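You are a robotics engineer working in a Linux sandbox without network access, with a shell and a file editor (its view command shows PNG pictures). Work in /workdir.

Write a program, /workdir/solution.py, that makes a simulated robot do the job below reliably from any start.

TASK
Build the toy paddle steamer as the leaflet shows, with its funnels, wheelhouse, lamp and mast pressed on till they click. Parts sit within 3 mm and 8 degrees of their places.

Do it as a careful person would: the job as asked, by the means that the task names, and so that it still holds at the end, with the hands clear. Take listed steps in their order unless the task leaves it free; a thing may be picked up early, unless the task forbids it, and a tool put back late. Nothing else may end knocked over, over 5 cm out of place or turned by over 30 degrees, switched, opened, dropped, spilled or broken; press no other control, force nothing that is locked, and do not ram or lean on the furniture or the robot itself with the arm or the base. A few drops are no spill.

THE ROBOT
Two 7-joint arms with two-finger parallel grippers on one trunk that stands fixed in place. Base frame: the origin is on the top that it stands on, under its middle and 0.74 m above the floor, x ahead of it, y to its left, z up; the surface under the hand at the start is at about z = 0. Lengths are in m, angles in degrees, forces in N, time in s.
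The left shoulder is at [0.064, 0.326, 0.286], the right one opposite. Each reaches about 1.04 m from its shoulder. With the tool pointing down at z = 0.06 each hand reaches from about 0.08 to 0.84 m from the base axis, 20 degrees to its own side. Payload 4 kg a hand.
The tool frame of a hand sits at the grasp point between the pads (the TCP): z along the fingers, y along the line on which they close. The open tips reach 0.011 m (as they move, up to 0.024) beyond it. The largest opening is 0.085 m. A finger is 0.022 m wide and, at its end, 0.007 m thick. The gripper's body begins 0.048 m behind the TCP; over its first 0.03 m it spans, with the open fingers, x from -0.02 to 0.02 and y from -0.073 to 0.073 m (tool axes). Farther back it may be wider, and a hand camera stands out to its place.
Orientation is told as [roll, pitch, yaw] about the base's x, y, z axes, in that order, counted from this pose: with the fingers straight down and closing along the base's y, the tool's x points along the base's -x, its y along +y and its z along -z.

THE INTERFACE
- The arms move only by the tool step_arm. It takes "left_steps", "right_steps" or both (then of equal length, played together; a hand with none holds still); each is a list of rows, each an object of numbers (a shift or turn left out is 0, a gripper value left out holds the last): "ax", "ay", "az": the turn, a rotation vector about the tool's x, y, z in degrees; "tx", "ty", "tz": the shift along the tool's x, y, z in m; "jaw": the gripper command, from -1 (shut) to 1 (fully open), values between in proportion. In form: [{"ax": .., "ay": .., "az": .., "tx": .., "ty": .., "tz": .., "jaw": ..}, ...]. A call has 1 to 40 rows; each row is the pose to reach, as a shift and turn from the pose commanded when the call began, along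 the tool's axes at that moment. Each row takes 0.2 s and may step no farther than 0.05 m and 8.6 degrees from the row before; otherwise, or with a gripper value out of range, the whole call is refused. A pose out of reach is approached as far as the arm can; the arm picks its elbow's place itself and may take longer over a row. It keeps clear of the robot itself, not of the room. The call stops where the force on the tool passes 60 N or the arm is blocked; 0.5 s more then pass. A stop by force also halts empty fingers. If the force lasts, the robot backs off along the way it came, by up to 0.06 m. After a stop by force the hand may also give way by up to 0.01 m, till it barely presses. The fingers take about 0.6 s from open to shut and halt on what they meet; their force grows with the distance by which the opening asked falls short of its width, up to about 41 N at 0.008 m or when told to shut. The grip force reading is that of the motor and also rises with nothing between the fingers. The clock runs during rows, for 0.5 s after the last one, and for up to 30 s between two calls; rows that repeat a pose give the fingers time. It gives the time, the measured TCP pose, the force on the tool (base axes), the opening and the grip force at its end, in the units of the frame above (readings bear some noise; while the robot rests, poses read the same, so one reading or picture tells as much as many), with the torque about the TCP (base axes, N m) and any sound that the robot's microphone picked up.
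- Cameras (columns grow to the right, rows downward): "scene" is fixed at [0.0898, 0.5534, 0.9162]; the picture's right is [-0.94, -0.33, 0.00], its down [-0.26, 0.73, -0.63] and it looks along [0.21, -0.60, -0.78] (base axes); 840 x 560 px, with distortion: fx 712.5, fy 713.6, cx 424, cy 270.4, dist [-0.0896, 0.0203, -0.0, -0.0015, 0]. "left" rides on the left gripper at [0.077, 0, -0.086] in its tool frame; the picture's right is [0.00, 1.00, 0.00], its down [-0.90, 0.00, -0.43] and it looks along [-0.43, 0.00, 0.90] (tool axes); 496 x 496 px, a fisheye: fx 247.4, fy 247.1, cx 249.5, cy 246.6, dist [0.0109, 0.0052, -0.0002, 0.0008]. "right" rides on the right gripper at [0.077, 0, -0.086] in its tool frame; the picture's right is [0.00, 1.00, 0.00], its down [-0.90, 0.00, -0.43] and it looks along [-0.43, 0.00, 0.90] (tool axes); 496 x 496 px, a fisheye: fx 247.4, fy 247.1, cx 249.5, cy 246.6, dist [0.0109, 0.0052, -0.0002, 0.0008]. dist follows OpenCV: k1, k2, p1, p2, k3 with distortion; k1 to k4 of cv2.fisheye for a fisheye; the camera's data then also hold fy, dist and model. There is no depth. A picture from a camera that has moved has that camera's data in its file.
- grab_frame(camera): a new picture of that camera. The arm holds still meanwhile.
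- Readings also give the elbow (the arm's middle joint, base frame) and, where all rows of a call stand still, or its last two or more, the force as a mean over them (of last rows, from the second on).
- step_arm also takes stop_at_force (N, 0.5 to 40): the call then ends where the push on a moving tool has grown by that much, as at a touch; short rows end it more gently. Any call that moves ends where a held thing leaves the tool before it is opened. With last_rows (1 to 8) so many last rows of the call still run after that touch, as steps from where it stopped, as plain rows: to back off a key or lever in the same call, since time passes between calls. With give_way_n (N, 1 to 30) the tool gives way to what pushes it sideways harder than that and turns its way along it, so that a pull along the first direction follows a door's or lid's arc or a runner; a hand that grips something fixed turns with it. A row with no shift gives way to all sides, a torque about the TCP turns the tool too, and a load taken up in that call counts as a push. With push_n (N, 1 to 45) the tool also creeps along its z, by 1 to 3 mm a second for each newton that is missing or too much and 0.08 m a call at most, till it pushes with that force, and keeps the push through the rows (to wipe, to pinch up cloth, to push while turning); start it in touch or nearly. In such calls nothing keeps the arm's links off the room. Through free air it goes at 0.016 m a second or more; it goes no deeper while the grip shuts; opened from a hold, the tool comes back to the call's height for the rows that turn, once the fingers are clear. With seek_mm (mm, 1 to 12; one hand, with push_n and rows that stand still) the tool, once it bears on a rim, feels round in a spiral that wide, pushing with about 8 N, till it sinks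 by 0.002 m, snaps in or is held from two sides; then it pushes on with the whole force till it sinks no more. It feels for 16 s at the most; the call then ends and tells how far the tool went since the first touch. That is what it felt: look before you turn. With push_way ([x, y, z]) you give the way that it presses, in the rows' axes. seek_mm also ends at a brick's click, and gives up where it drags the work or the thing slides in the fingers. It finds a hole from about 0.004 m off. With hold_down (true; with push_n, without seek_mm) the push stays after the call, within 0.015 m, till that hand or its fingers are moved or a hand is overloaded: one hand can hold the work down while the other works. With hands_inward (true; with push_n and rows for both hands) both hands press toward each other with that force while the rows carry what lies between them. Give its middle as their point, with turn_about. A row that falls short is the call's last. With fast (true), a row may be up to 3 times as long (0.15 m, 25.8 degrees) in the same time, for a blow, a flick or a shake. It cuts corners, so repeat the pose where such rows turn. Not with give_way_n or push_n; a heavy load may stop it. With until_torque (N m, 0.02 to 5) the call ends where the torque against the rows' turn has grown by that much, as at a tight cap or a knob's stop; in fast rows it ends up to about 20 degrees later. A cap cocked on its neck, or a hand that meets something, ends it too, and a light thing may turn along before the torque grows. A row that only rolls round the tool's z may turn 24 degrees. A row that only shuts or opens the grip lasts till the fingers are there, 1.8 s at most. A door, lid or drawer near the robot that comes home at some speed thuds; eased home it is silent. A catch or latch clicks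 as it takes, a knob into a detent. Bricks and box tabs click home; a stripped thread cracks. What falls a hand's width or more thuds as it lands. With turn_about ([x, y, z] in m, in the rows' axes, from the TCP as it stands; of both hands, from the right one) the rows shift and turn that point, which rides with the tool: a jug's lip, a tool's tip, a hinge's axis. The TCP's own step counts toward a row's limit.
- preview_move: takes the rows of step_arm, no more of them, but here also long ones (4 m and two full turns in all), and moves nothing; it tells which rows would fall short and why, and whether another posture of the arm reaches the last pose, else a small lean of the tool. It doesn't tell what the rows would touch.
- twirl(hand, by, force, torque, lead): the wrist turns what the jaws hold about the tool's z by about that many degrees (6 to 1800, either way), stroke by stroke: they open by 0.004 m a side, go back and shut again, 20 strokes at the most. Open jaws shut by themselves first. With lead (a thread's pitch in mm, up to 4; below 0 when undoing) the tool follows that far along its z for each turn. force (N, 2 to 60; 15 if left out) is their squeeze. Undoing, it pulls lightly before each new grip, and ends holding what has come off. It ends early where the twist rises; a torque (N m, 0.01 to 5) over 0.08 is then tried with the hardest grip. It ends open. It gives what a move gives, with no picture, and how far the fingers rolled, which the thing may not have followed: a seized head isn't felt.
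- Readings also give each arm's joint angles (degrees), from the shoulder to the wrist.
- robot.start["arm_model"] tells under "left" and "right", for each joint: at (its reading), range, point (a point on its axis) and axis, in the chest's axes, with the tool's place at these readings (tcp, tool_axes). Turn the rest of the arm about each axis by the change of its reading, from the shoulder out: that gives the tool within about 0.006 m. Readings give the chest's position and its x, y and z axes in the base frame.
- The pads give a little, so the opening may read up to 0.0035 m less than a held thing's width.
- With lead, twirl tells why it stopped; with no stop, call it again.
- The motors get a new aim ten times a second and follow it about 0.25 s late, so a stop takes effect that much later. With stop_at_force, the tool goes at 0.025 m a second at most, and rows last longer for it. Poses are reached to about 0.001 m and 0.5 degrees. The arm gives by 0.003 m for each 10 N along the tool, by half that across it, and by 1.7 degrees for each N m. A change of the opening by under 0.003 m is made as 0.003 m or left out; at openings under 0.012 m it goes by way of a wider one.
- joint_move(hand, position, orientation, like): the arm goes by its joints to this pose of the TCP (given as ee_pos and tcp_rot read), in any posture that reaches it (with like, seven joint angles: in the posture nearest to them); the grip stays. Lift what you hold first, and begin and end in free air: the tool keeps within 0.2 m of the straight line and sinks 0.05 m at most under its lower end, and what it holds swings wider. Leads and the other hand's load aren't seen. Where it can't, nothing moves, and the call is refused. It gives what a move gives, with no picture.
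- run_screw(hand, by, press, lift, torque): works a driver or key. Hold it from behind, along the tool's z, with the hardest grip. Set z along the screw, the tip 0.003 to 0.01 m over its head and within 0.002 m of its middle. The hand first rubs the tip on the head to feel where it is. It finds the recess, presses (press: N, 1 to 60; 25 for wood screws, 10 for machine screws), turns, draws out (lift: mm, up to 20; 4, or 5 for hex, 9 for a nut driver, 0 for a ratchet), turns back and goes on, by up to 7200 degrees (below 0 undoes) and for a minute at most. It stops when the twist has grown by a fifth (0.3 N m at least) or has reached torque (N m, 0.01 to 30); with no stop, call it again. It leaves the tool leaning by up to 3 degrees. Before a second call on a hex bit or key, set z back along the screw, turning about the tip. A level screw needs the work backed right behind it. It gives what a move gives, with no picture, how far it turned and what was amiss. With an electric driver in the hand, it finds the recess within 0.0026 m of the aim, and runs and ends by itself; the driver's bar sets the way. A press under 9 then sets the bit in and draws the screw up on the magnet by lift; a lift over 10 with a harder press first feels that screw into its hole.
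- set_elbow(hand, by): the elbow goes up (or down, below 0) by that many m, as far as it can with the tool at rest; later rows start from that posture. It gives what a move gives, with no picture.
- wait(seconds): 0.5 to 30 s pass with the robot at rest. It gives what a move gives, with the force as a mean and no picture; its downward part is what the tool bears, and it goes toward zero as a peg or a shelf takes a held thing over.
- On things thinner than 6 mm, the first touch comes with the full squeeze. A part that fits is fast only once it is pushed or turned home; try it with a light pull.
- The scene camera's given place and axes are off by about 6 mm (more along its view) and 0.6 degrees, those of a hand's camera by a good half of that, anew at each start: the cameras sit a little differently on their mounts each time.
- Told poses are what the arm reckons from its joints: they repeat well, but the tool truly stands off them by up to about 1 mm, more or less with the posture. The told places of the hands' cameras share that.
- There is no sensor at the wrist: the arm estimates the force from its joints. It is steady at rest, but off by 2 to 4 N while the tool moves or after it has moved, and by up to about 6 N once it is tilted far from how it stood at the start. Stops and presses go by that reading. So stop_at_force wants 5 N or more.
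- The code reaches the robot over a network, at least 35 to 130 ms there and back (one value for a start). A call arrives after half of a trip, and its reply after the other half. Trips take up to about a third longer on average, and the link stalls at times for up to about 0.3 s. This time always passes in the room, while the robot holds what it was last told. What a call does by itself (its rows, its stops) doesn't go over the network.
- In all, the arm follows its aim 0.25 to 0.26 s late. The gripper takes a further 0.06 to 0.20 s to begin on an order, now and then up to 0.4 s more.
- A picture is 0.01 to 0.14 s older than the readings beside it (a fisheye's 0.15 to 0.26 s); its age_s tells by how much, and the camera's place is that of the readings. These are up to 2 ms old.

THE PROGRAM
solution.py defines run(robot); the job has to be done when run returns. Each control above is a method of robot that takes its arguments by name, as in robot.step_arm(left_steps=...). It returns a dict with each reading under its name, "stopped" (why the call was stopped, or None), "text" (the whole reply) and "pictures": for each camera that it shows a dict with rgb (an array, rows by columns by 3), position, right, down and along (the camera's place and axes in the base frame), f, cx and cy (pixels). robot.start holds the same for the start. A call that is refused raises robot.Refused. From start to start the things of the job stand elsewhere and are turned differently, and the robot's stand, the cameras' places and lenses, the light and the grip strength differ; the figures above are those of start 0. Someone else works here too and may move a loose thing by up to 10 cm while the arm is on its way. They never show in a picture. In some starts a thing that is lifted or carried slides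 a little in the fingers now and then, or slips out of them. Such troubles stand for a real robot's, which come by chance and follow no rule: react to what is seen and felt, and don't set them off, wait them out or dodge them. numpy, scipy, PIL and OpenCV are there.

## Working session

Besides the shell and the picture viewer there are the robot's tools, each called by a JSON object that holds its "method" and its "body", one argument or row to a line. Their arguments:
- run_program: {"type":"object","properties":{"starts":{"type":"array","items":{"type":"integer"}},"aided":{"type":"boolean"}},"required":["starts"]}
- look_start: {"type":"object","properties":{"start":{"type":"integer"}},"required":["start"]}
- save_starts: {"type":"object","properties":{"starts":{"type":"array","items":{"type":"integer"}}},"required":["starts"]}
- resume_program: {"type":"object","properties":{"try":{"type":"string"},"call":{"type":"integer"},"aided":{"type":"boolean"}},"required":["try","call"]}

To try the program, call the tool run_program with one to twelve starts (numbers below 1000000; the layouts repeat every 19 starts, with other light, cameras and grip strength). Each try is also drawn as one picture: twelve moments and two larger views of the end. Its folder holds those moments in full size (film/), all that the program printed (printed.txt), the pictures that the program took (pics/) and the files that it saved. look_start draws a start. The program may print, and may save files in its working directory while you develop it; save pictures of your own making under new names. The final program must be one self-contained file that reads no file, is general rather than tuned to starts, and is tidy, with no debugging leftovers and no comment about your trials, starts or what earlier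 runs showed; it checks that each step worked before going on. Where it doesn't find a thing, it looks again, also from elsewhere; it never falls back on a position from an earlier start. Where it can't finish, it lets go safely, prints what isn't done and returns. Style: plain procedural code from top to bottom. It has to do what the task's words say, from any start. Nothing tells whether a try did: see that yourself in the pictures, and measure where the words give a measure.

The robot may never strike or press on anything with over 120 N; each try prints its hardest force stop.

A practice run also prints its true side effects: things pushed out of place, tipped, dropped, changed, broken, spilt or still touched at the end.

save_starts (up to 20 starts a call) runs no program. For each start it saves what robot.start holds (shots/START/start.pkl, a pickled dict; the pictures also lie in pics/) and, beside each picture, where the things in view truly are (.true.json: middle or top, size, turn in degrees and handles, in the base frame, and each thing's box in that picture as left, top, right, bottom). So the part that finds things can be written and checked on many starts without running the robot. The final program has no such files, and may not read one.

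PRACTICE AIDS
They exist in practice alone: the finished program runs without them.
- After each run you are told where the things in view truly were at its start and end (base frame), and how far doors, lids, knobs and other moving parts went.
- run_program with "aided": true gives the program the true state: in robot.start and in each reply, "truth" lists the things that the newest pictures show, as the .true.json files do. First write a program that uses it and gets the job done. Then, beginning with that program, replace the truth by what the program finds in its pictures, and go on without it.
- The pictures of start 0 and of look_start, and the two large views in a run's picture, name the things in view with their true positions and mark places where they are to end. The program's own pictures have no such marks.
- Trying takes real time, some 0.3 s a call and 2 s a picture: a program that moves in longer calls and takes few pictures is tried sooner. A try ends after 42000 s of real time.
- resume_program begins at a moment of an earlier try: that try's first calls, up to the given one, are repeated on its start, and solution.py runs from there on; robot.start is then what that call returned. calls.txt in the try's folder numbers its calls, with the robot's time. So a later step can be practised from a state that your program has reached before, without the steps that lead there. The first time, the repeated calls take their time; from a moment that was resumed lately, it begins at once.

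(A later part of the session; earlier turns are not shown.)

View /workdir/pics/a.png

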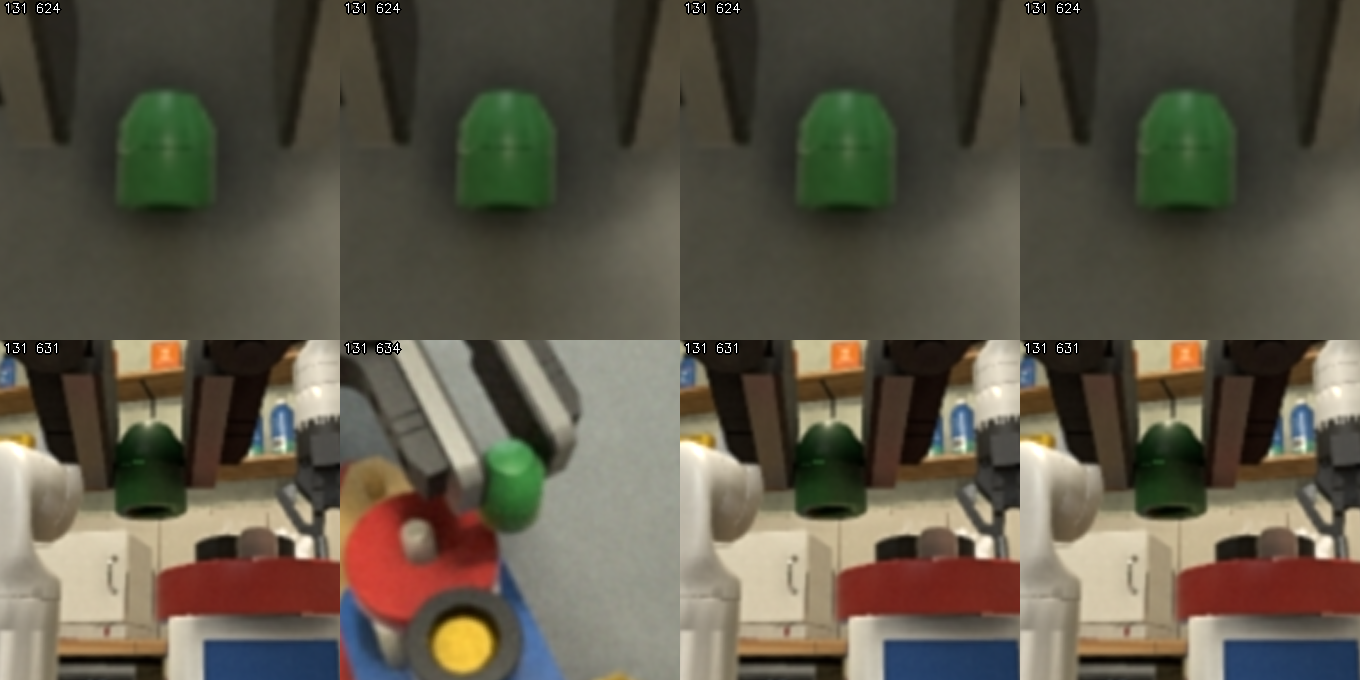

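```bash
cd /workdir && wc -l src/* && cat src/10* src/20* src/30*
```

```text
    83 src/10_geometry.py
    96 src/20_shapes.py
   142 src/30_parts.py
    86 src/40_robot.py
   109 src/50_cameras.py
    79 src/55_fitting.py
    61 src/58_maps.py
   352 src/60_finding.py
   234 src/70_planning.py
   215 src/80_moving.py
   225 src/85_tracking.py
   333 src/90_building.py
  2015 total
from functools import lru_cache
from itertools import product
from operator import itemgetter

import cv2
import numpy as np
from numpy.linalg import inv as inverse
from scipy.spatial import ConvexHull
from scipy.spatial.transform import Rotation

MM = 0.001
X, Y, Z = np.eye(3)
HANDS = ("left", "right")
DOWN = np.diag([-1.0, 1.0, -1.0, 1.0])


# ---------------------------------------------------------------- poses (4 x 4 matrices)

def shift(*vector):
    pose = np.eye(4)
    pose[:3, 3] = np.ravel(vector)
    return pose


def turn(axis, degrees):
    pose = np.eye(4)
    pose[:3, :3] = cv2.Rodrigues(unit(axis) * np.radians(degrees))[0]
    return pose


def frame(x, y, z, origin):
    pose = np.eye(4)
    pose[:3] = np.column_stack([x, y, z, origin])
    return pose


def apply(pose, points):
    return points @ pose[:3, :3].T + pose[:3, 3]


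def nudge(twist, pivot):
    """A shift (first three numbers) and a rotation vector (last three) about a pivot."""
    pose = np.eye(4)
    pose[:3, :3] = cv2.Rodrigues(np.array(twist[3:], float))[0]
    pose[:3, 3] = pivot - pose[:3, :3] @ pivot + twist[:3]
    return pose


def rotation_between(a, b):
    return Rotation.from_matrix(b[:3, :3] @ a[:3, :3].T).as_rotvec()


def gap(a, b):
    """Distance and angle (degrees) between two poses."""
    cosine = (np.sum(a[:3, :3] * b[:3, :3]) - 1) / 2
    return length(a[:3, 3] - b[:3, 3]), np.degrees(np.arccos(np.clip(cosine, -1, 1)))


def blend(a, b, share):
    return nudge(share * np.r_[b[:3, 3] - a[:3, 3], rotation_between(a, b)], a[:3, 3]) @ a


def length(vectors):
    return np.sqrt(np.sum(np.square(vectors), axis=-1))


def unit(vectors):
    vectors = np.asarray(vectors, float)
    return vectors / (length(vectors)[..., None] + 1e-12)


def angle(a, b):
    return np.degrees(np.arccos(np.clip(unit(a) @ unit(b), -1, 1)))


def heading(vector):
    return np.degrees(np.arctan2(vector[1], vector[0]))


def wrap(degrees, period=360):
    return (degrees + period / 2) % period - period / 2


# ---------------------------------------------------------------- shapes (in mm)

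def along_edges(starts, ends, spacing):
    """Points spread over line segments, with the segment and the length that each stands for."""
    sizes = length(ends - starts)
    counts = np.maximum(1, np.round(sizes / spacing)).astype(int)
    which = np.repeat(np.arange(len(counts)), counts)
    share = np.concatenate([(np.arange(n) + 0.5) / n for n in counts])
    return starts[which] + (ends - starts)[which] * share[:, None], which, (sizes / counts)[which]


def solid(corners, paint):
    """A convex piece: its corners, its faces and the edges between them."""
    corners = np.array(corners, float) * MM
    hull = ConvexHull(corners)
    normals = hull.equations[:, :3]
    edges = [[*corners[np.delete(hull.simplices[i], k)], normals[i], normals[j]]
             for i, neighbours in enumerate(hull.neighbors) for k, j in enumerate(neighbours)
             if j > i and normals[i] @ normals[j] < 0.99999]
    middle = (corners.max(0) + corners.min(0)) / 2
    return {"corners": corners[hull.vertices], "edges": np.array(edges), "paint": paint,
            "planes": np.unique(hull.equations.round(6), axis=0),
            "triangles": corners[hull.simplices], "normals": normals,
            "middle": middle, "radius": length(corners - middle).max()}


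def mark(outline, normal, paint):
    """The outline of a hole or a printed patch on a face."""
    outline = np.array(outline, float) * MM
    edges = []
    for a, b in zip(outline, np.roll(outline, -1, 0)):
        edges.append([a, b, normal, unit(outline.mean(0) - (a + b) / 2)])
    return {"edges": np.array(edges), "paint": paint, "outline": outline, "normal": np.array(normal)}


def circle(diameter, z, x=0.0, sides=28):
    around = np.linspace(0, 2 * np.pi, sides, endpoint=False)
    radius = diameter / 2 * (1 + 3.3 / sides ** 2)
    return np.column_stack([x + radius * np.cos(around), radius * np.sin(around), np.full(sides, z)])


def turned(profile, paint, x=0.0, y=0.0):
    """A round piece from (diameter, height) pairs."""
    sides = 28 if max(d for d, _ in profile) > 12 else 16
    return solid(np.vstack([circle(d, z, x, sides) for d, z in profile]) + y * Y, paint)


def slab(outline, low, high, paint):
    return solid([(x, y, z) for x, y in outline for z in (low, high)], paint)


def mirrored(half):
    return [(x, side * y) for x, y in half for side in (1, -1)]


def rounded(back, front, half_width, radius):
    arc = np.radians(np.linspace(0, 90, 5))
    return mirrored([(end + way * radius * (np.cos(a) - 1), half_width + radius * (np.sin(a) - 1))
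                     for end, way in ((back, -1), (front, 1)) for a in arc])


def bore(diameter, height, paint, x=0.0):
    return [mark(circle(diameter, 0, x), -Z, paint), mark(circle(diameter, height, x), Z, paint)]


def skin_of(piece, spacing):
    """Points spread evenly over a piece's faces, with their normals."""
    a, b, c = piece["triangles"].transpose(1, 0, 2)
    areas = np.cumsum(length(np.cross(b - a, c - a)) / 2)
    steps = np.arange(0.5, areas[-1] / spacing ** 2)
    which = np.searchsorted(areas, steps * spacing ** 2)
    u, v = np.sqrt(steps[:, None] * 0.7548777 % 1), steps[:, None] * 0.5698403 % 1
    return a[which] + u * (b - a)[which] + u * v * (c - b)[which], piece["normals"][which]


def model(solids, marks, spacing, edges_from=-np.inf, bulk=()):
    """Edge samples to see a part by, and surface samples to avoid it by. Bulk is only avoided."""
    pieces = solids + marks
    edges = np.concatenate([piece["edges"] for piece in pieces])
    owner = np.concatenate([np.full(len(piece["edges"]), i) for i, piece in enumerate(pieces)])
    samples = along_edges(edges[:, 0], edges[:, 1], spacing * MM)
    points, which, sizes = (column[samples[0][:, 2] > edges_from * MM] for column in samples)
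    edges, owner = edges[which], owner[which]
    sharp = np.sum(edges[:, 2] * edges[:, 3], 1) < 0.6
    corners = np.vstack([piece["corners"] for piece in [*solids, *bulk]])
    middle = (corners.max(0) + corners.min(0)) / 2
    skins = [skin_of(piece, 2 * spacing * MM) for piece in solids]
    skin, normals = (np.vstack(column) for column in zip(*skins))
    return {"solids": solids, "points": points, "sizes": sizes, "printed": owner >= len(solids), "sharp": sharp,
            "tangents": unit(edges[:, 1] - edges[:, 0]), "face_a": edges[:, 2], "face_b": edges[:, 3],
            "paint": solids[0]["paint"],
            "skin": skin, "normals": normals, "cloud": np.vstack([corners, skin, points[sharp][::2]]),
            "skin paints": np.repeat([piece["paint"] for piece in solids], [len(s) for s, _ in skins]),
            "corners": corners, "middle": middle, "radius": length(corners - middle).max()}


# ---------------------------------------------------------------- the kit
# Each part's frame has its origin under its socket, z up and x toward the bow.

POST, WHEEL_FACE = 22, 60.1
HULL_TOP, DECK, SALOON, UPPER = 40.3, 10.0, 26.0, 8.0
BOARD, BOARD_PEGS = (150, 360, 9), ((100, -260), (100, -315))
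HULL_LINE = [(-117.1, 8), (-115, 19.7), (-108.8, 29), (-100, 33.8), (-80, 36.7), (-50, 37.2), (-4.8, 37.6),
             (4.8, 37.6), (40, 37.3), (70, 36.5), (95, 34.4), (120, 28.3), (140, 19.1), (154.1, 9.6), (160.2, 2)]


def hull_shape():
    layers = ((HULL_TOP, 1, 1), (8.6, 0.92, 0.934), (0, 0.85, 0.76))
    solids = [solid([(x if abs(x) < 10 else x * long, y * wide, z) for z, long, wide in layers
                     for x, y in mirrored(HULL_LINE) if x * side > 0], "red") for side in (-1, 1)]
    solids.append(slab(mirrored([(-5, 36), (5, 36)]), 8, 31, "red"))
    solids += [peg(9.7, HULL_TOP, 100, "red", x) for x in (-POST, POST)]
    return model(solids, [], 2.5, edges_from=HULL_TOP - 1)


def axle_shape():
    def drum(diameter, ends, paint, sides):
        return solid(np.vstack([circle(diameter, y, 0, sides) for y in ends])[:, [0, 2, 1]], paint)
    wheels = [drum(51, (41.8 * side, WHEEL_FACE * side), "yellow", 28) for side in (1, -1)]
    rims = [dict(wheel, edges=wheel["edges"][np.ptp(wheel["edges"][:, :2, 1], axis=1) < MM]) for wheel in wheels]
    return model(rims + [drum(4, (-42, 42), "steel", 12)], [], 2,
                 bulk=[drum(55.5, (y - 3, y + 3), "yellow", 40) for y in (-55, -47, 47, 55)])


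def post_holes(height, paint):
    return bore(11.1, height, paint, -POST) + bore(11.1, height, paint, POST)


def peg(diameter, low, high, paint, x=0.0, y=0.0):
    return turned([(diameter, low), (diameter, high - 3), (diameter - 2, high)], paint, x, y)


def deck_shape():
    stern = [(x, y) for x, y in rounded(-110.3, 0, 29, 12) if x < -50]
    plate = slab(stern + mirrored([(90, 29), (125.4, 21), (149, 6)]), 0, DECK, "tan")
    pegs = [peg(9.7, DECK, 32, "tan", -92), peg(7.8, DECK, 20, "tan", 98), peg(7.8, DECK, 22, "tan", 131)]
    return model([plate] + pegs, post_holes(DECK, "tan"), 2)


def saloon_shape():
    return model([slab(rounded(-60, 60, 23, 8), 0, SALOON, "white")], post_holes(SALOON, "white"), 2)


def upper_deck_shape():
    return model([slab(rounded(-76, 76, 27, 12), 0, UPPER, "blue"), peg(8, UPPER, 17, "blue", -56),
                  slab(mirrored([(50.3, 5.7), (61.7, 5.7)]), UPPER, 15, "blue")],
                 post_holes(UPPER, "blue"), 1.5)


def funnel_shape():
    return model([turned([(24, 0), (24, 36)], "yellow"), turned([(15, 36), (15, 42.5), (13.3, 44.7)], "yellow")],
                 bore(11, 36, "yellow")[:1], 1.5)


def ring_shape(profile, hole, paint):
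    return model([turned(profile, paint)], bore(hole, profile[-1][1], paint), 1.2)


def wheelhouse_shape():
    socket = mark([(-6.4, -6.4, 0), (6.4, -6.4, 0), (6.4, 6.4, 0), (-6.4, 6.4, 0)], -Z, "white")
    pane = ((-1, 13), (1, 13), (1, 22), (-1, 22))
    windows = [mark([(15 * side, 11 * u, z) for u, z in pane], side * X, "white") for side in (1, -1)]
    windows += [mark([(9 * u, 17 * side, z) for u, z in pane], side * Y, "white") for side in (1, -1)]
    return model([slab(rounded(-15, 15, 17, 4), 0, 26, "glazed"), peg(8, 26, 44, "glazed")],
                 [socket] + windows, 1.3)


def lifeboat_shape():
    thwarts = [mark([(x, side * y, 13) for x, y in ((-7, 8.8), (7, 8.8), (7, 13.2), (-7, 13.2))], Z, "orange")
               for side in (1, -1)]
    return model([slab(mirrored([(-11, 11), (11, 11), (-1.3, 24.8), (1.3, 24.8)]), 0, 13, "orange")],
                 bore(9, 13, "orange") + thwarts, 1.2)


def lamp_shape():
    return model([turned([(16, 0), (16, 13.5), (14.6, 16), (9, 19.5)], "green")], bore(9, 20, "green")[:1], 1)


def mast_shape():
    return model([turned([(16, 0), (16, 19.7), (10, 23.5)], "white"), turned([(10, 23), (10, 59.5)], "white"),
                  peg(6.3, 59.5, 82, "white")], bore(9, 20, "white")[:1], 1.5)


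def flag_shape():
    pennant = solid([(x, y, z) for x, z in ((-6, 1.3), (-6, 18.7), (-32, 10)) for y in (-0.9, 0.9)], "green")
    return model([turned([(13.8, 0), (13.8, 20)], "green"), pennant], bore(7.2, 20, "green"), 1)


@lru_cache(maxsize=None)
def shape_of(kind):
    buoy = [(23, 0), (26.6, 1.3), (27.8, 3.2), (27.8, 5.8), (26.6, 7.7), (23, 9)]
    rings = {"funnel top": ([(25.8, 0), (25.8, 12)], 16, "black"),
             "roof": ([(40, 0), (40, 9)], 9, "red"),
             "orange ring": (buoy, 12, "orange"), "white ring": (buoy, 12, "white"),
             "barrel": ([(17.2, 0), (20.7, 7.5), (20.7, 12.5), (17.2, 20)], 9, "brown")}
    if kind in rings:
        return ring_shape(*rings[kind])
    if kind == "board":
        return model([slab(mirrored([(-BOARD[0], BOARD[1]), BOARD[:2]]), 0, BOARD[2], "grey")], [], 4,
                     bulk=[peg(8, 14, 21, "tan", x, y) for x, y in BOARD_PEGS])
    if kind == "arm base":
        return model([turned([(94, 0), (94, 340)], "white")], [], 6)
    if kind == "trunk":
        return model([turned([(104, 0), (104, 90)], "grey"), slab(rounded(-150, 70, 50, 20), 85, 125, "black"),
                      turned([(40, 125), (40, 600)], "black")], [], 6)
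    if kind == "leaflet":
        return model([solid([(x, y, z) for x, z in ((0, 0), (142, 270), (178, 0)) for y in (-209, 209)],
                            "paper")], [], 8)
    return {"hull": hull_shape, "axle": axle_shape, "main deck": deck_shape, "saloon": saloon_shape,
            "upper deck": upper_deck_shape, "funnel": funnel_shape, "wheelhouse": wheelhouse_shape,
            "lifeboat": lifeboat_shape, "lamp": lamp_shape, "mast": mast_shape, "flag": flag_shape}[kind]()


FIXTURES = ("arm base", "trunk", "leaflet")
ROUND = ("funnel", "funnel top", "roof", "lamp", "orange ring", "white ring", "barrel", "mast")
REVERSIBLE = ("funnel top", "roof", "orange ring", "white ring", "barrel")
TWO_ENDED = ("axle", "saloon", "lifeboat", "board")


@lru_cache(maxsize=None)
def symmetries(kind):
    """The moves, in its own frame, that leave a part looking the same."""
    spins = [turn(Z, a) for a in range(0, 360, 15 if kind in ROUND else 180 if kind in TWO_ENDED else 360)]
    if kind == "axle":
        return [spin @ turn(Y, a) for spin in spins for a in range(0, 360, 15)]
    flip = shift(2 * shape_of(kind)["middle"]) @ turn(X, 180)
    return spins + [spin @ flip for spin in spins if kind in REVERSIBLE]


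def nearest_twin(kind, pose, like):
    """Of the poses in which a part looks as it does in this one, that which is turned least from another."""
    pose = min((pose @ same for same in symmetries(kind)), key=lambda twin: gap(twin, like)[1])
    if kind in ROUND + ("axle",):
        axis = Y if kind == "axle" else Z
        pose = pose @ turn(axis, np.degrees(rotation_between(pose, like) @ pose[:3, :3] @ axis))
    return pose
```

```bash
cd /workdir && cat src/40* src/50* src/55* src/58*
```

```text
# ---------------------------------------------------------------- the robot's body

SIDE = {"left": 1, "right": -1}
OTHER = {"left": "right", "right": "left"}
UPPER_ARM, FOREARM, WRIST, FOLDED = 0.4208, 0.3143, 0.3095, 0.29
OPEN = 0.085
LENS = np.array([0.077, 0, -0.086])
RELEASE = 2.5 * MM
BETWEEN_ARMS = 22 * MM
ASIDE, FAR_OUT = 24, 60


def tip_reach(opening):
    """How far the finger tips reach beyond the TCP."""
    return np.sqrt(0.0575 ** 2 - (0.037 - (OPEN - opening) / 2) ** 2) - 0.033


@lru_cache(maxsize=200)
def hand_boxes(opening):
    """The hand as boxes in the tool frame: low corners and high corners. The pads come first."""
    y, tip = opening / 2 / MM, tip_reach(opening) / MM
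    outer = max(y + 32, 64)
    finger = [(-11, y, tip - 38, 11, y + 7.5, tip), (-11, y + 6, tip - 40, 11, y + 13.5, tip - 7),
              (-14, y + 3, tip - 56, 14, y + 32, tip - 41),
              (-19.5, min(y, 8 + y / 2), -62, 19.5, y + 15, tip - 38),
              (-14, y + 10, -62, 14, max(y + 32, 50), tip - 54), (-20, 0, -95, 20, outer, -50)]
    boxes = [(x0, min(s * y0, s * y1), z0, x1, max(s * y0, s * y1), z1)
             for x0, y0, z0, x1, y1, z1 in finger for s in (1, -1)]
    boxes += [(-18, -25, -90, 18, 25, -48), (-30, -38, -100, 30, 38, -85), (-39, -39, -145, 39, 39, -98),
              (-58, -20, -125, -30, 20, -86), (62, -17, -115, 99, 17, -80), (35, -10, -125, 70, 10, -100),
              (30, -47, -178, 76, 47, -138), (-44, -44, -260, 44, 44, -145), (-52, -52, -360, 52, 52, -260)]
    boxes = np.array(boxes) * MM
    return boxes[:, :3], boxes[:, 3:]


@lru_cache(maxsize=200)
def hand_points(opening, spacing):
    """Points that fill the hand's boxes, their corners included."""
    return np.vstack([np.stack(np.meshgrid(*(np.linspace(a, b, int((b - a) / spacing) + 2)
                                             for a, b in zip(low, high))), -1).reshape(-1, 3)
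                      for low, high in zip(*hand_boxes(opening))])


def shoulder_of(hand):
    return np.array([0.06, 0.33 * SIDE[hand], 0.2857])


def posture(hand, pose, swivel=0.0):
    """Joint angles, elbow and wrist for a tool pose, with the elbow swung aside by swivel degrees."""
    shoulder = shoulder_of(hand)
    wrist = pose[:3, 3] - WRIST * pose[:3, 2]
    line = wrist - shoulder
    span = length(line)
    bend = np.arccos(np.clip((span ** 2 - UPPER_ARM ** 2 - FOREARM ** 2) / (2 * UPPER_ARM * FOREARM), -1, 1))
    lean = np.arccos(line[2] / span) - np.arctan2(FOREARM * np.sin(bend), UPPER_ARM + FOREARM * np.cos(bend))
    upper = turn(line, swivel) @ turn(Z, heading(line)) @ turn(Y, np.degrees(lean))
    rest = (upper @ turn(Y, np.degrees(bend))).T @ pose @ np.diag([-1, -1, 1, 1])
    first, last = euler_zyz(upper), euler_zyz(rest)
    if abs(first[2]) > 90:
        first = wrap(first * [1, -1, 1] + [180, 0, 180])
    side = SIDE[hand]
    joints = np.r_[first * [-side, 1, side], np.degrees(bend), last * [side, 1, side]]
    return joints, shoulder + UPPER_ARM * upper[:3, 2], wrist


def euler_zyz(m):
    return np.degrees([np.arctan2(m[1, 2], m[0, 2]), np.arccos(np.clip(m[2, 2], -1, 1)),
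                       np.arctan2(m[2, 1], -m[2, 0])])


def polar_of(hand, pose, last_joint):
    """A pose as its arm sees it: bearing, distance, height, lean (two numbers) and spin."""
    line = pose[:3, 3] - shoulder_of(hand)
    local = turn(Z, -heading(line)) @ pose
    lean = unit(np.cross(-Z, local[:3, 2])) * angle(-Z, local[:3, 2])
    spin = heading((turn(lean, -length(lean)) @ local)[:3, 0])
    near = -SIDE[hand] * last_joint
    return np.array([heading(line), length(line[:2]), pose[2, 3], *lean[:2], near + wrap(spin - near)])


def from_polar(hand, polar):
    bearing, distance, height, lean_x, lean_y, spin = polar
    return (shift(shoulder_of(hand) * [1, 1, 0]) @ turn(Z, bearing) @ shift(distance, 0, height)
            @ turn([lean_x, lean_y, 0], np.hypot(lean_x, lean_y)) @ turn(Z, spin + 180) @ DOWN)


# ---------------------------------------------------------------- the hands' cameras

def tool_pose(reading, hand):
    pose = shift(reading[hand + "_ee_pos"])
    pose[:3, :3] = Rotation.from_euler("xyz", reading[hand + "_tcp_rot"], degrees=True).as_matrix()
    return pose @ DOWN


def pose_of(cell, hand):
    return tool_pose(cell["reading"], hand)


def view_of(picture, hand, reading):
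    """A hand's picture, with where its camera and both hands were."""
    return {"hand": hand, "rgb": cv2.GaussianBlur(np.asarray(picture["rgb"], np.float32), (0, 0), 0.6),
            "told": frame(picture["right"], picture["down"], picture["along"], picture["position"]),
            "focus": np.array([picture["f"], picture["fy"]]), "centre": np.array([picture["cx"], picture["cy"]]),
            "bend": np.r_[np.array(picture["dist"])[::-1], 1], "maps": {},
            "hands": {h: (tool_pose(reading, h), reading[h + "_gripper_width"]) for h in HANDS}}


def camera_of(cell, view):
    return view["told"] @ cell["mounts"][view["hand"]]


def project(view, camera, points):
    local = (points - camera[:3, 3]) @ camera[:3, :3]
    aside = length(local[..., :2]) + 1e-12
    off_axis = np.arctan2(aside, local[..., 2])
    scale = off_axis * np.polyval(view["bend"], off_axis ** 2) / aside
    return local[..., :2] * scale[..., None] * view["focus"] + view["centre"]


def sample(image, pixels, method=cv2.INTER_LINEAR):
    grid = np.asarray(pixels, np.float32).reshape(len(pixels), -1, 2)
    return cv2.remap(image, grid, None, method).reshape(pixels.shape[:-1] + image.shape[2:])


def behind_planes(planes, points, eye):
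    """Which points a convex piece hides from the eye."""
    near, far = points @ planes[:, :3].T + planes[:, 3], planes[:, :3] @ eye + planes[:, 3]
    cut = near / (near - far + 1e-15)
    return np.where(near > far, cut, 0).max(1).clip(0) < np.where(near <= far, cut, 1).min(1).clip(None, 1)


def grazing(rays, line, radius):
    """Which rays from an eye pass through a ball at the end of a line from it."""
    return np.flatnonzero(line @ line - (rays @ line).clip(0) ** 2 < radius ** 2)


def behind_thing(thing, points, eye, margin):
    back = inverse(thing["pose"])
    points, eye = apply(back, points), apply(back, eye)
    rays = unit(points - eye)
    hidden = np.zeros(len(points), bool)
    for piece in shape_of(thing["kind"])["solids"]:
        close = grazing(rays, piece["middle"] - eye, piece["radius"] + 2 * MM + margin)
        if len(close):
            hidden[close] |= behind_planes(piece["planes"] - [0, 0, 0, margin], points[close], eye)
    return hidden


def behind_hand(pose, opening, points, eye, own):
    """Which points a hand hides. From its own camera, only the fingers and the palm are in the way."""
    low, high = (corners.T[:, :13 if own else None, None] for corners in hand_boxes(opening))
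    points, eye = (apply(inverse(pose), np.atleast_2d(given)).T[:, None] for given in (points, eye))
    first, second = ((bound - points) / (eye - points + 1e-15) for bound in (low - 0.7 * MM, high + 0.7 * MM))
    enter, leave = np.minimum(first, second).max(0), np.maximum(first, second).min(0)
    return (enter.clip(0) < leave.clip(None, 1)).any(0)


def centre_of(thing):
    return apply(thing["pose"], shape_of(thing["kind"])["middle"])


def in_sight(view, camera, points, things):
    """Which points lie in the picture, hidden neither by the hands nor by the things."""
    pixels, eye = project(view, camera, points) - view["centre"], camera[:3, 3]
    seen, rays = (length(pixels) < 252) & (abs(pixels).max(1) < 240), unit(points - eye)
    for hand, (pose, opening) in view["hands"].items():
        if len(grazing(rays, apply(pose, -0.17 * Z) - eye, 0.21)):
            seen[seen] = ~behind_hand(pose, opening, points[seen], eye, hand == view["hand"])
    for thing in things:
        margin = thing.get("halo", -0.3 * MM)
        close = grazing(rays, centre_of(thing) - eye, shape_of(thing["kind"])["radius"] + margin)
        if len(close):
            seen[close] &= ~behind_thing(thing, points[close], eye, margin)
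    return seen


def facing_edges(shape, eye):
    """The edge samples that would show from an eye (in the part's frame) if nothing hid them."""
    rays = unit(eye - shape["points"])
    a, b = np.sum(rays * shape["face_a"], 1), np.sum(rays * shape["face_b"], 1)
    crease = shape["sharp"] & (np.minimum(a, b) > 0.2)
    return np.flatnonzero(np.where(shape["printed"], a > 0.25, (a * b < 0) | crease))


def draw_edges(view, camera, shape, pose, chosen):
    """Edge samples in a picture: points, pixels, outward normals, and the pixels of edge each stands for."""
    points = apply(pose, shape["points"][chosen])
    outward = shape["face_b"][chosen] + shape["face_a"][chosen] * ~shape["printed"][chosen, None]
    steps = np.array([0 * outward, shape["tangents"][chosen], outward]) @ pose[:3, :3].T
    pixels, along, out = project(view, camera, points + 1e-4 * steps)
    normals = unit((along - pixels)[:, ::-1] * [1, -1])
    normals *= np.where(np.sum(normals * (out - pixels), 1) < 0, -1, 1)[:, None]
    return points, pixels, normals, np.minimum(length(along - pixels) * 1e4 * shape["sizes"][chosen], 4)


# ---------------------------------------------------------------- fitting shapes to edges

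TONES = np.array([[0.4, 0.4, 0.4], [1.0, -1.0, 0.0], [0.6, 0.6, -1.2]], np.float32)


def find_edges(view, pixels, normals, reach):
    """How far along each normal the likeliest edge lies (pixels), and how clear it is (0 to 1)."""
    steps = np.arange(-reach - 1, reach + 1.01, 0.25)
    line = sample(view["rgb"], pixels[:, None] + normals[:, None] * steps[:, None], cv2.INTER_CUBIC)
    slope, steps = length((line[:, 8:] - line[:, :-8]) @ TONES.T), steps[5:-5]
    peaks = slope[:, 1:-1] * (slope[:, 1:-1] >= np.maximum(slope[:, 2:], slope[:, :-2]))
    best = np.argmax(np.sqrt(peaks) * np.exp(-(steps / reach) ** 2), 1)
    return steps[best], np.clip((peaks[np.arange(len(best)), best] - 7) / 25, 0, 1)


def freedom(things, pose, shifts, turns):
    """How far things may move together in a fit: mm along and degrees about the axes of a pose."""
    return {"things": things, "frame": pose,
            "spread": np.r_[np.ones(3) * shifts * MM, np.ones(3) * np.radians(turns)]}


def motion(pose, twist):
    return pose @ nudge(twist, np.zeros(3)) @ inverse(pose)


def among(thing, things):
    return any(thing is other for other in things)


def fit(cell, views, freedoms, reaches=(5, 3, 2, 2), calibrate=False):
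    """Move things (and, a little, the cameras) till their edges lie on those in the pictures."""
    things = list({id(thing): thing for free in freedoms for thing in free["things"]}.values())
    blockers = things + [other for other in cell["things"] if not among(other, things)]
    first = len(freedoms)
    freedoms = freedoms + [freedom([], camera_of(cell, view), cell["slack"], cell["slack"] / 8) for view in views]
    freedoms += [freedom([], np.eye(4), 4 * calibrate, 0.5 * calibrate) for _ in HANDS]
    spreads = np.array([free["spread"] for free in freedoms])
    state = np.zeros(spreads.shape)
    began = [thing["pose"] for thing in things]
    movers = [[i for i in range(first) if among(thing, freedoms[i]["things"])] for thing in things]
    for reach in reaches:
        slopes, misses, weights = [np.zeros((1, state.size))], [[0]], [[0]]
        for thing in things:
            thing["shown"] = thing["matched"] = 0
        for k, view in enumerate(views):
            own = [first + k, first + len(views) + HANDS.index(view["hand"])]
            camera = view["camera"] = camera_of(cell, view) @ nudge((state * spreads)[own].sum(0), np.zeros(3))
            for thing, moved_by in zip(things, movers):
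                shape = shape_of(thing["kind"])
                chosen = facing_edges(shape, apply(inverse(thing["pose"]), camera[:3, 3]))
                chosen = chosen[in_sight(view, camera, apply(thing["pose"], shape["points"][chosen]), blockers)]
                if len(chosen) < 4:
                    continue
                points, pixels, normals, sizes = draw_edges(view, camera, shape, thing["pose"], chosen)
                miss, clear = find_edges(view, pixels, normals, reach)
                pull = np.sum((project(view, camera, points + 1e-4 * np.eye(3)[:, None]) - pixels) * normals, 2).T
                slope = np.zeros((len(chosen), *state.shape))
                for i in moved_by + own:
                    pose, sign = (camera, -1e4) if i in own else (freedoms[i]["frame"], 1e4)
                    twists = np.hstack([pull @ pose[:3, :3], np.cross(points - pose[:3, 3], pull) @ pose[:3, :3]])
                    slope[:, i] = sign * twists * spreads[i]
                slopes.append(slope.reshape(len(chosen), -1))
                misses.append(miss + slopes[-1] @ state.ravel())
                weights.append(clear * sizes / (1 + clear @ sizes / 150))
                thing["shown"] += sizes.sum()
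                thing["matched"] += sizes @ (clear * (abs(miss) < 1))
        slopes, misses, weights = np.vstack(slopes), np.concatenate(misses), np.concatenate(weights)
        for scale in (0.6, 0.35, 0.25):
            robust = weights / (1 + ((misses - slopes @ state.ravel()) / (scale * reach)) ** 2) * (2 / reach) ** 2
            doubt = np.linalg.inv(slopes.T * robust @ slopes + np.eye(state.size))
            state = (doubt @ (slopes.T @ (robust * misses))).reshape(state.shape)
        for thing, pose, moved_by in zip(things, began, movers):
            for i in reversed(moved_by):
                pose = motion(freedoms[i]["frame"], state[i] * spreads[i]) @ pose
            thing["pose"] = pose
    for hand, twist in zip(HANDS, (state * spreads)[-2:]):
        cell["mounts"][hand] = cell["mounts"][hand] @ nudge(twist, np.zeros(3))


# ---------------------------------------------------------------- the table as a map

MAP_CORNER, MAP_STEP, MAP_SIZE = np.array([-0.2, -0.7]), 2 * MM, (560, 700)
WORKSPACE = np.array([[0.0, -0.5], [0.72, 0.5]])


def cloud_of(things):
    clouds = [np.zeros((0, 3))]
    for thing in things:
        shape = shape_of(thing["kind"])
        clouds.append(apply(thing["pose"], shape["cloud"]))
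        if "halo" in thing:
            clouds.append(apply(thing["pose"], shape["skin"] + 2 * thing["halo"] * shape["normals"]))
    return np.vstack(clouds)


def map_cells(points):
    cells = ((points[..., :2] - MAP_CORNER) / MAP_STEP).astype(int).clip(0, np.subtract(MAP_SIZE, 1))
    return cells[..., 0], cells[..., 1]


def height_map(things, margin):
    """How high anything rises within a margin of each spot."""
    heights, cloud = np.zeros(MAP_SIZE, np.float32), cloud_of(things)
    np.maximum.at(heights, map_cells(cloud), cloud[:, 2])
    heights = cv2.morphologyEx(heights, cv2.MORPH_CLOSE, np.ones((5, 5)))
    return cv2.dilate(heights, cv2.getStructuringElement(cv2.MORPH_ELLIPSE, (2 * round(margin / MAP_STEP) + 1,) * 2))


def floor_under(cell, points, margin=0.0):
    """The height of the board or the table under each point, or that of the cell's relief if it has one."""
    if not cell["board"]:
        return np.zeros(points.shape[:-1])
    inside = abs(apply(inverse(cell["board"]["pose"]), points)[..., :2]) < np.multiply(BOARD[:2], MM) + margin
    heights = BOARD[2] * MM * (inside[..., 0] & inside[..., 1])
    return np.maximum(heights, cell["relief"][map_cells(points)]) if "relief" in cell else heights


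def rest(cell, kind, pose):
    """A part let straight down, or lifted, till it just touches what is under it."""
    points = apply(pose, shape_of(kind)["cloud"])
    return shift(np.max(floor_under(cell, points) - points[:, 2]) * Z) @ pose


def settle(cell, kind, pose):
    """Where a part comes to rest from a pose, tipping over an edge if it has to."""
    shape = shape_of(kind)
    body = np.vstack([shape["corners"], shape["skin"][::1 + len(shape["skin"]) // 400]])
    centre = apply(pose, shape["skin"].mean(0))
    tips = np.radians([size * turn(Z, a)[:3, 0] for size in (12, 5, 1.5) for a in range(0, 360, 30)] + [0 * Z])
    turns = Rotation.from_rotvec(-tips).as_matrix()
    for _ in range(12):
        points = (apply(pose, body) - centre) @ turns + centre
        lifts = (floor_under(cell, points) - points[..., 2]).max(1)
        best = np.argmin(lifts + 0.5 * MM * length(tips))
        pose, centre = nudge(np.r_[lifts[best] * Z, tips[best]], centre) @ pose, centre + lifts[best] * Z
        if not tips[best].any():
            break
    return pose
```

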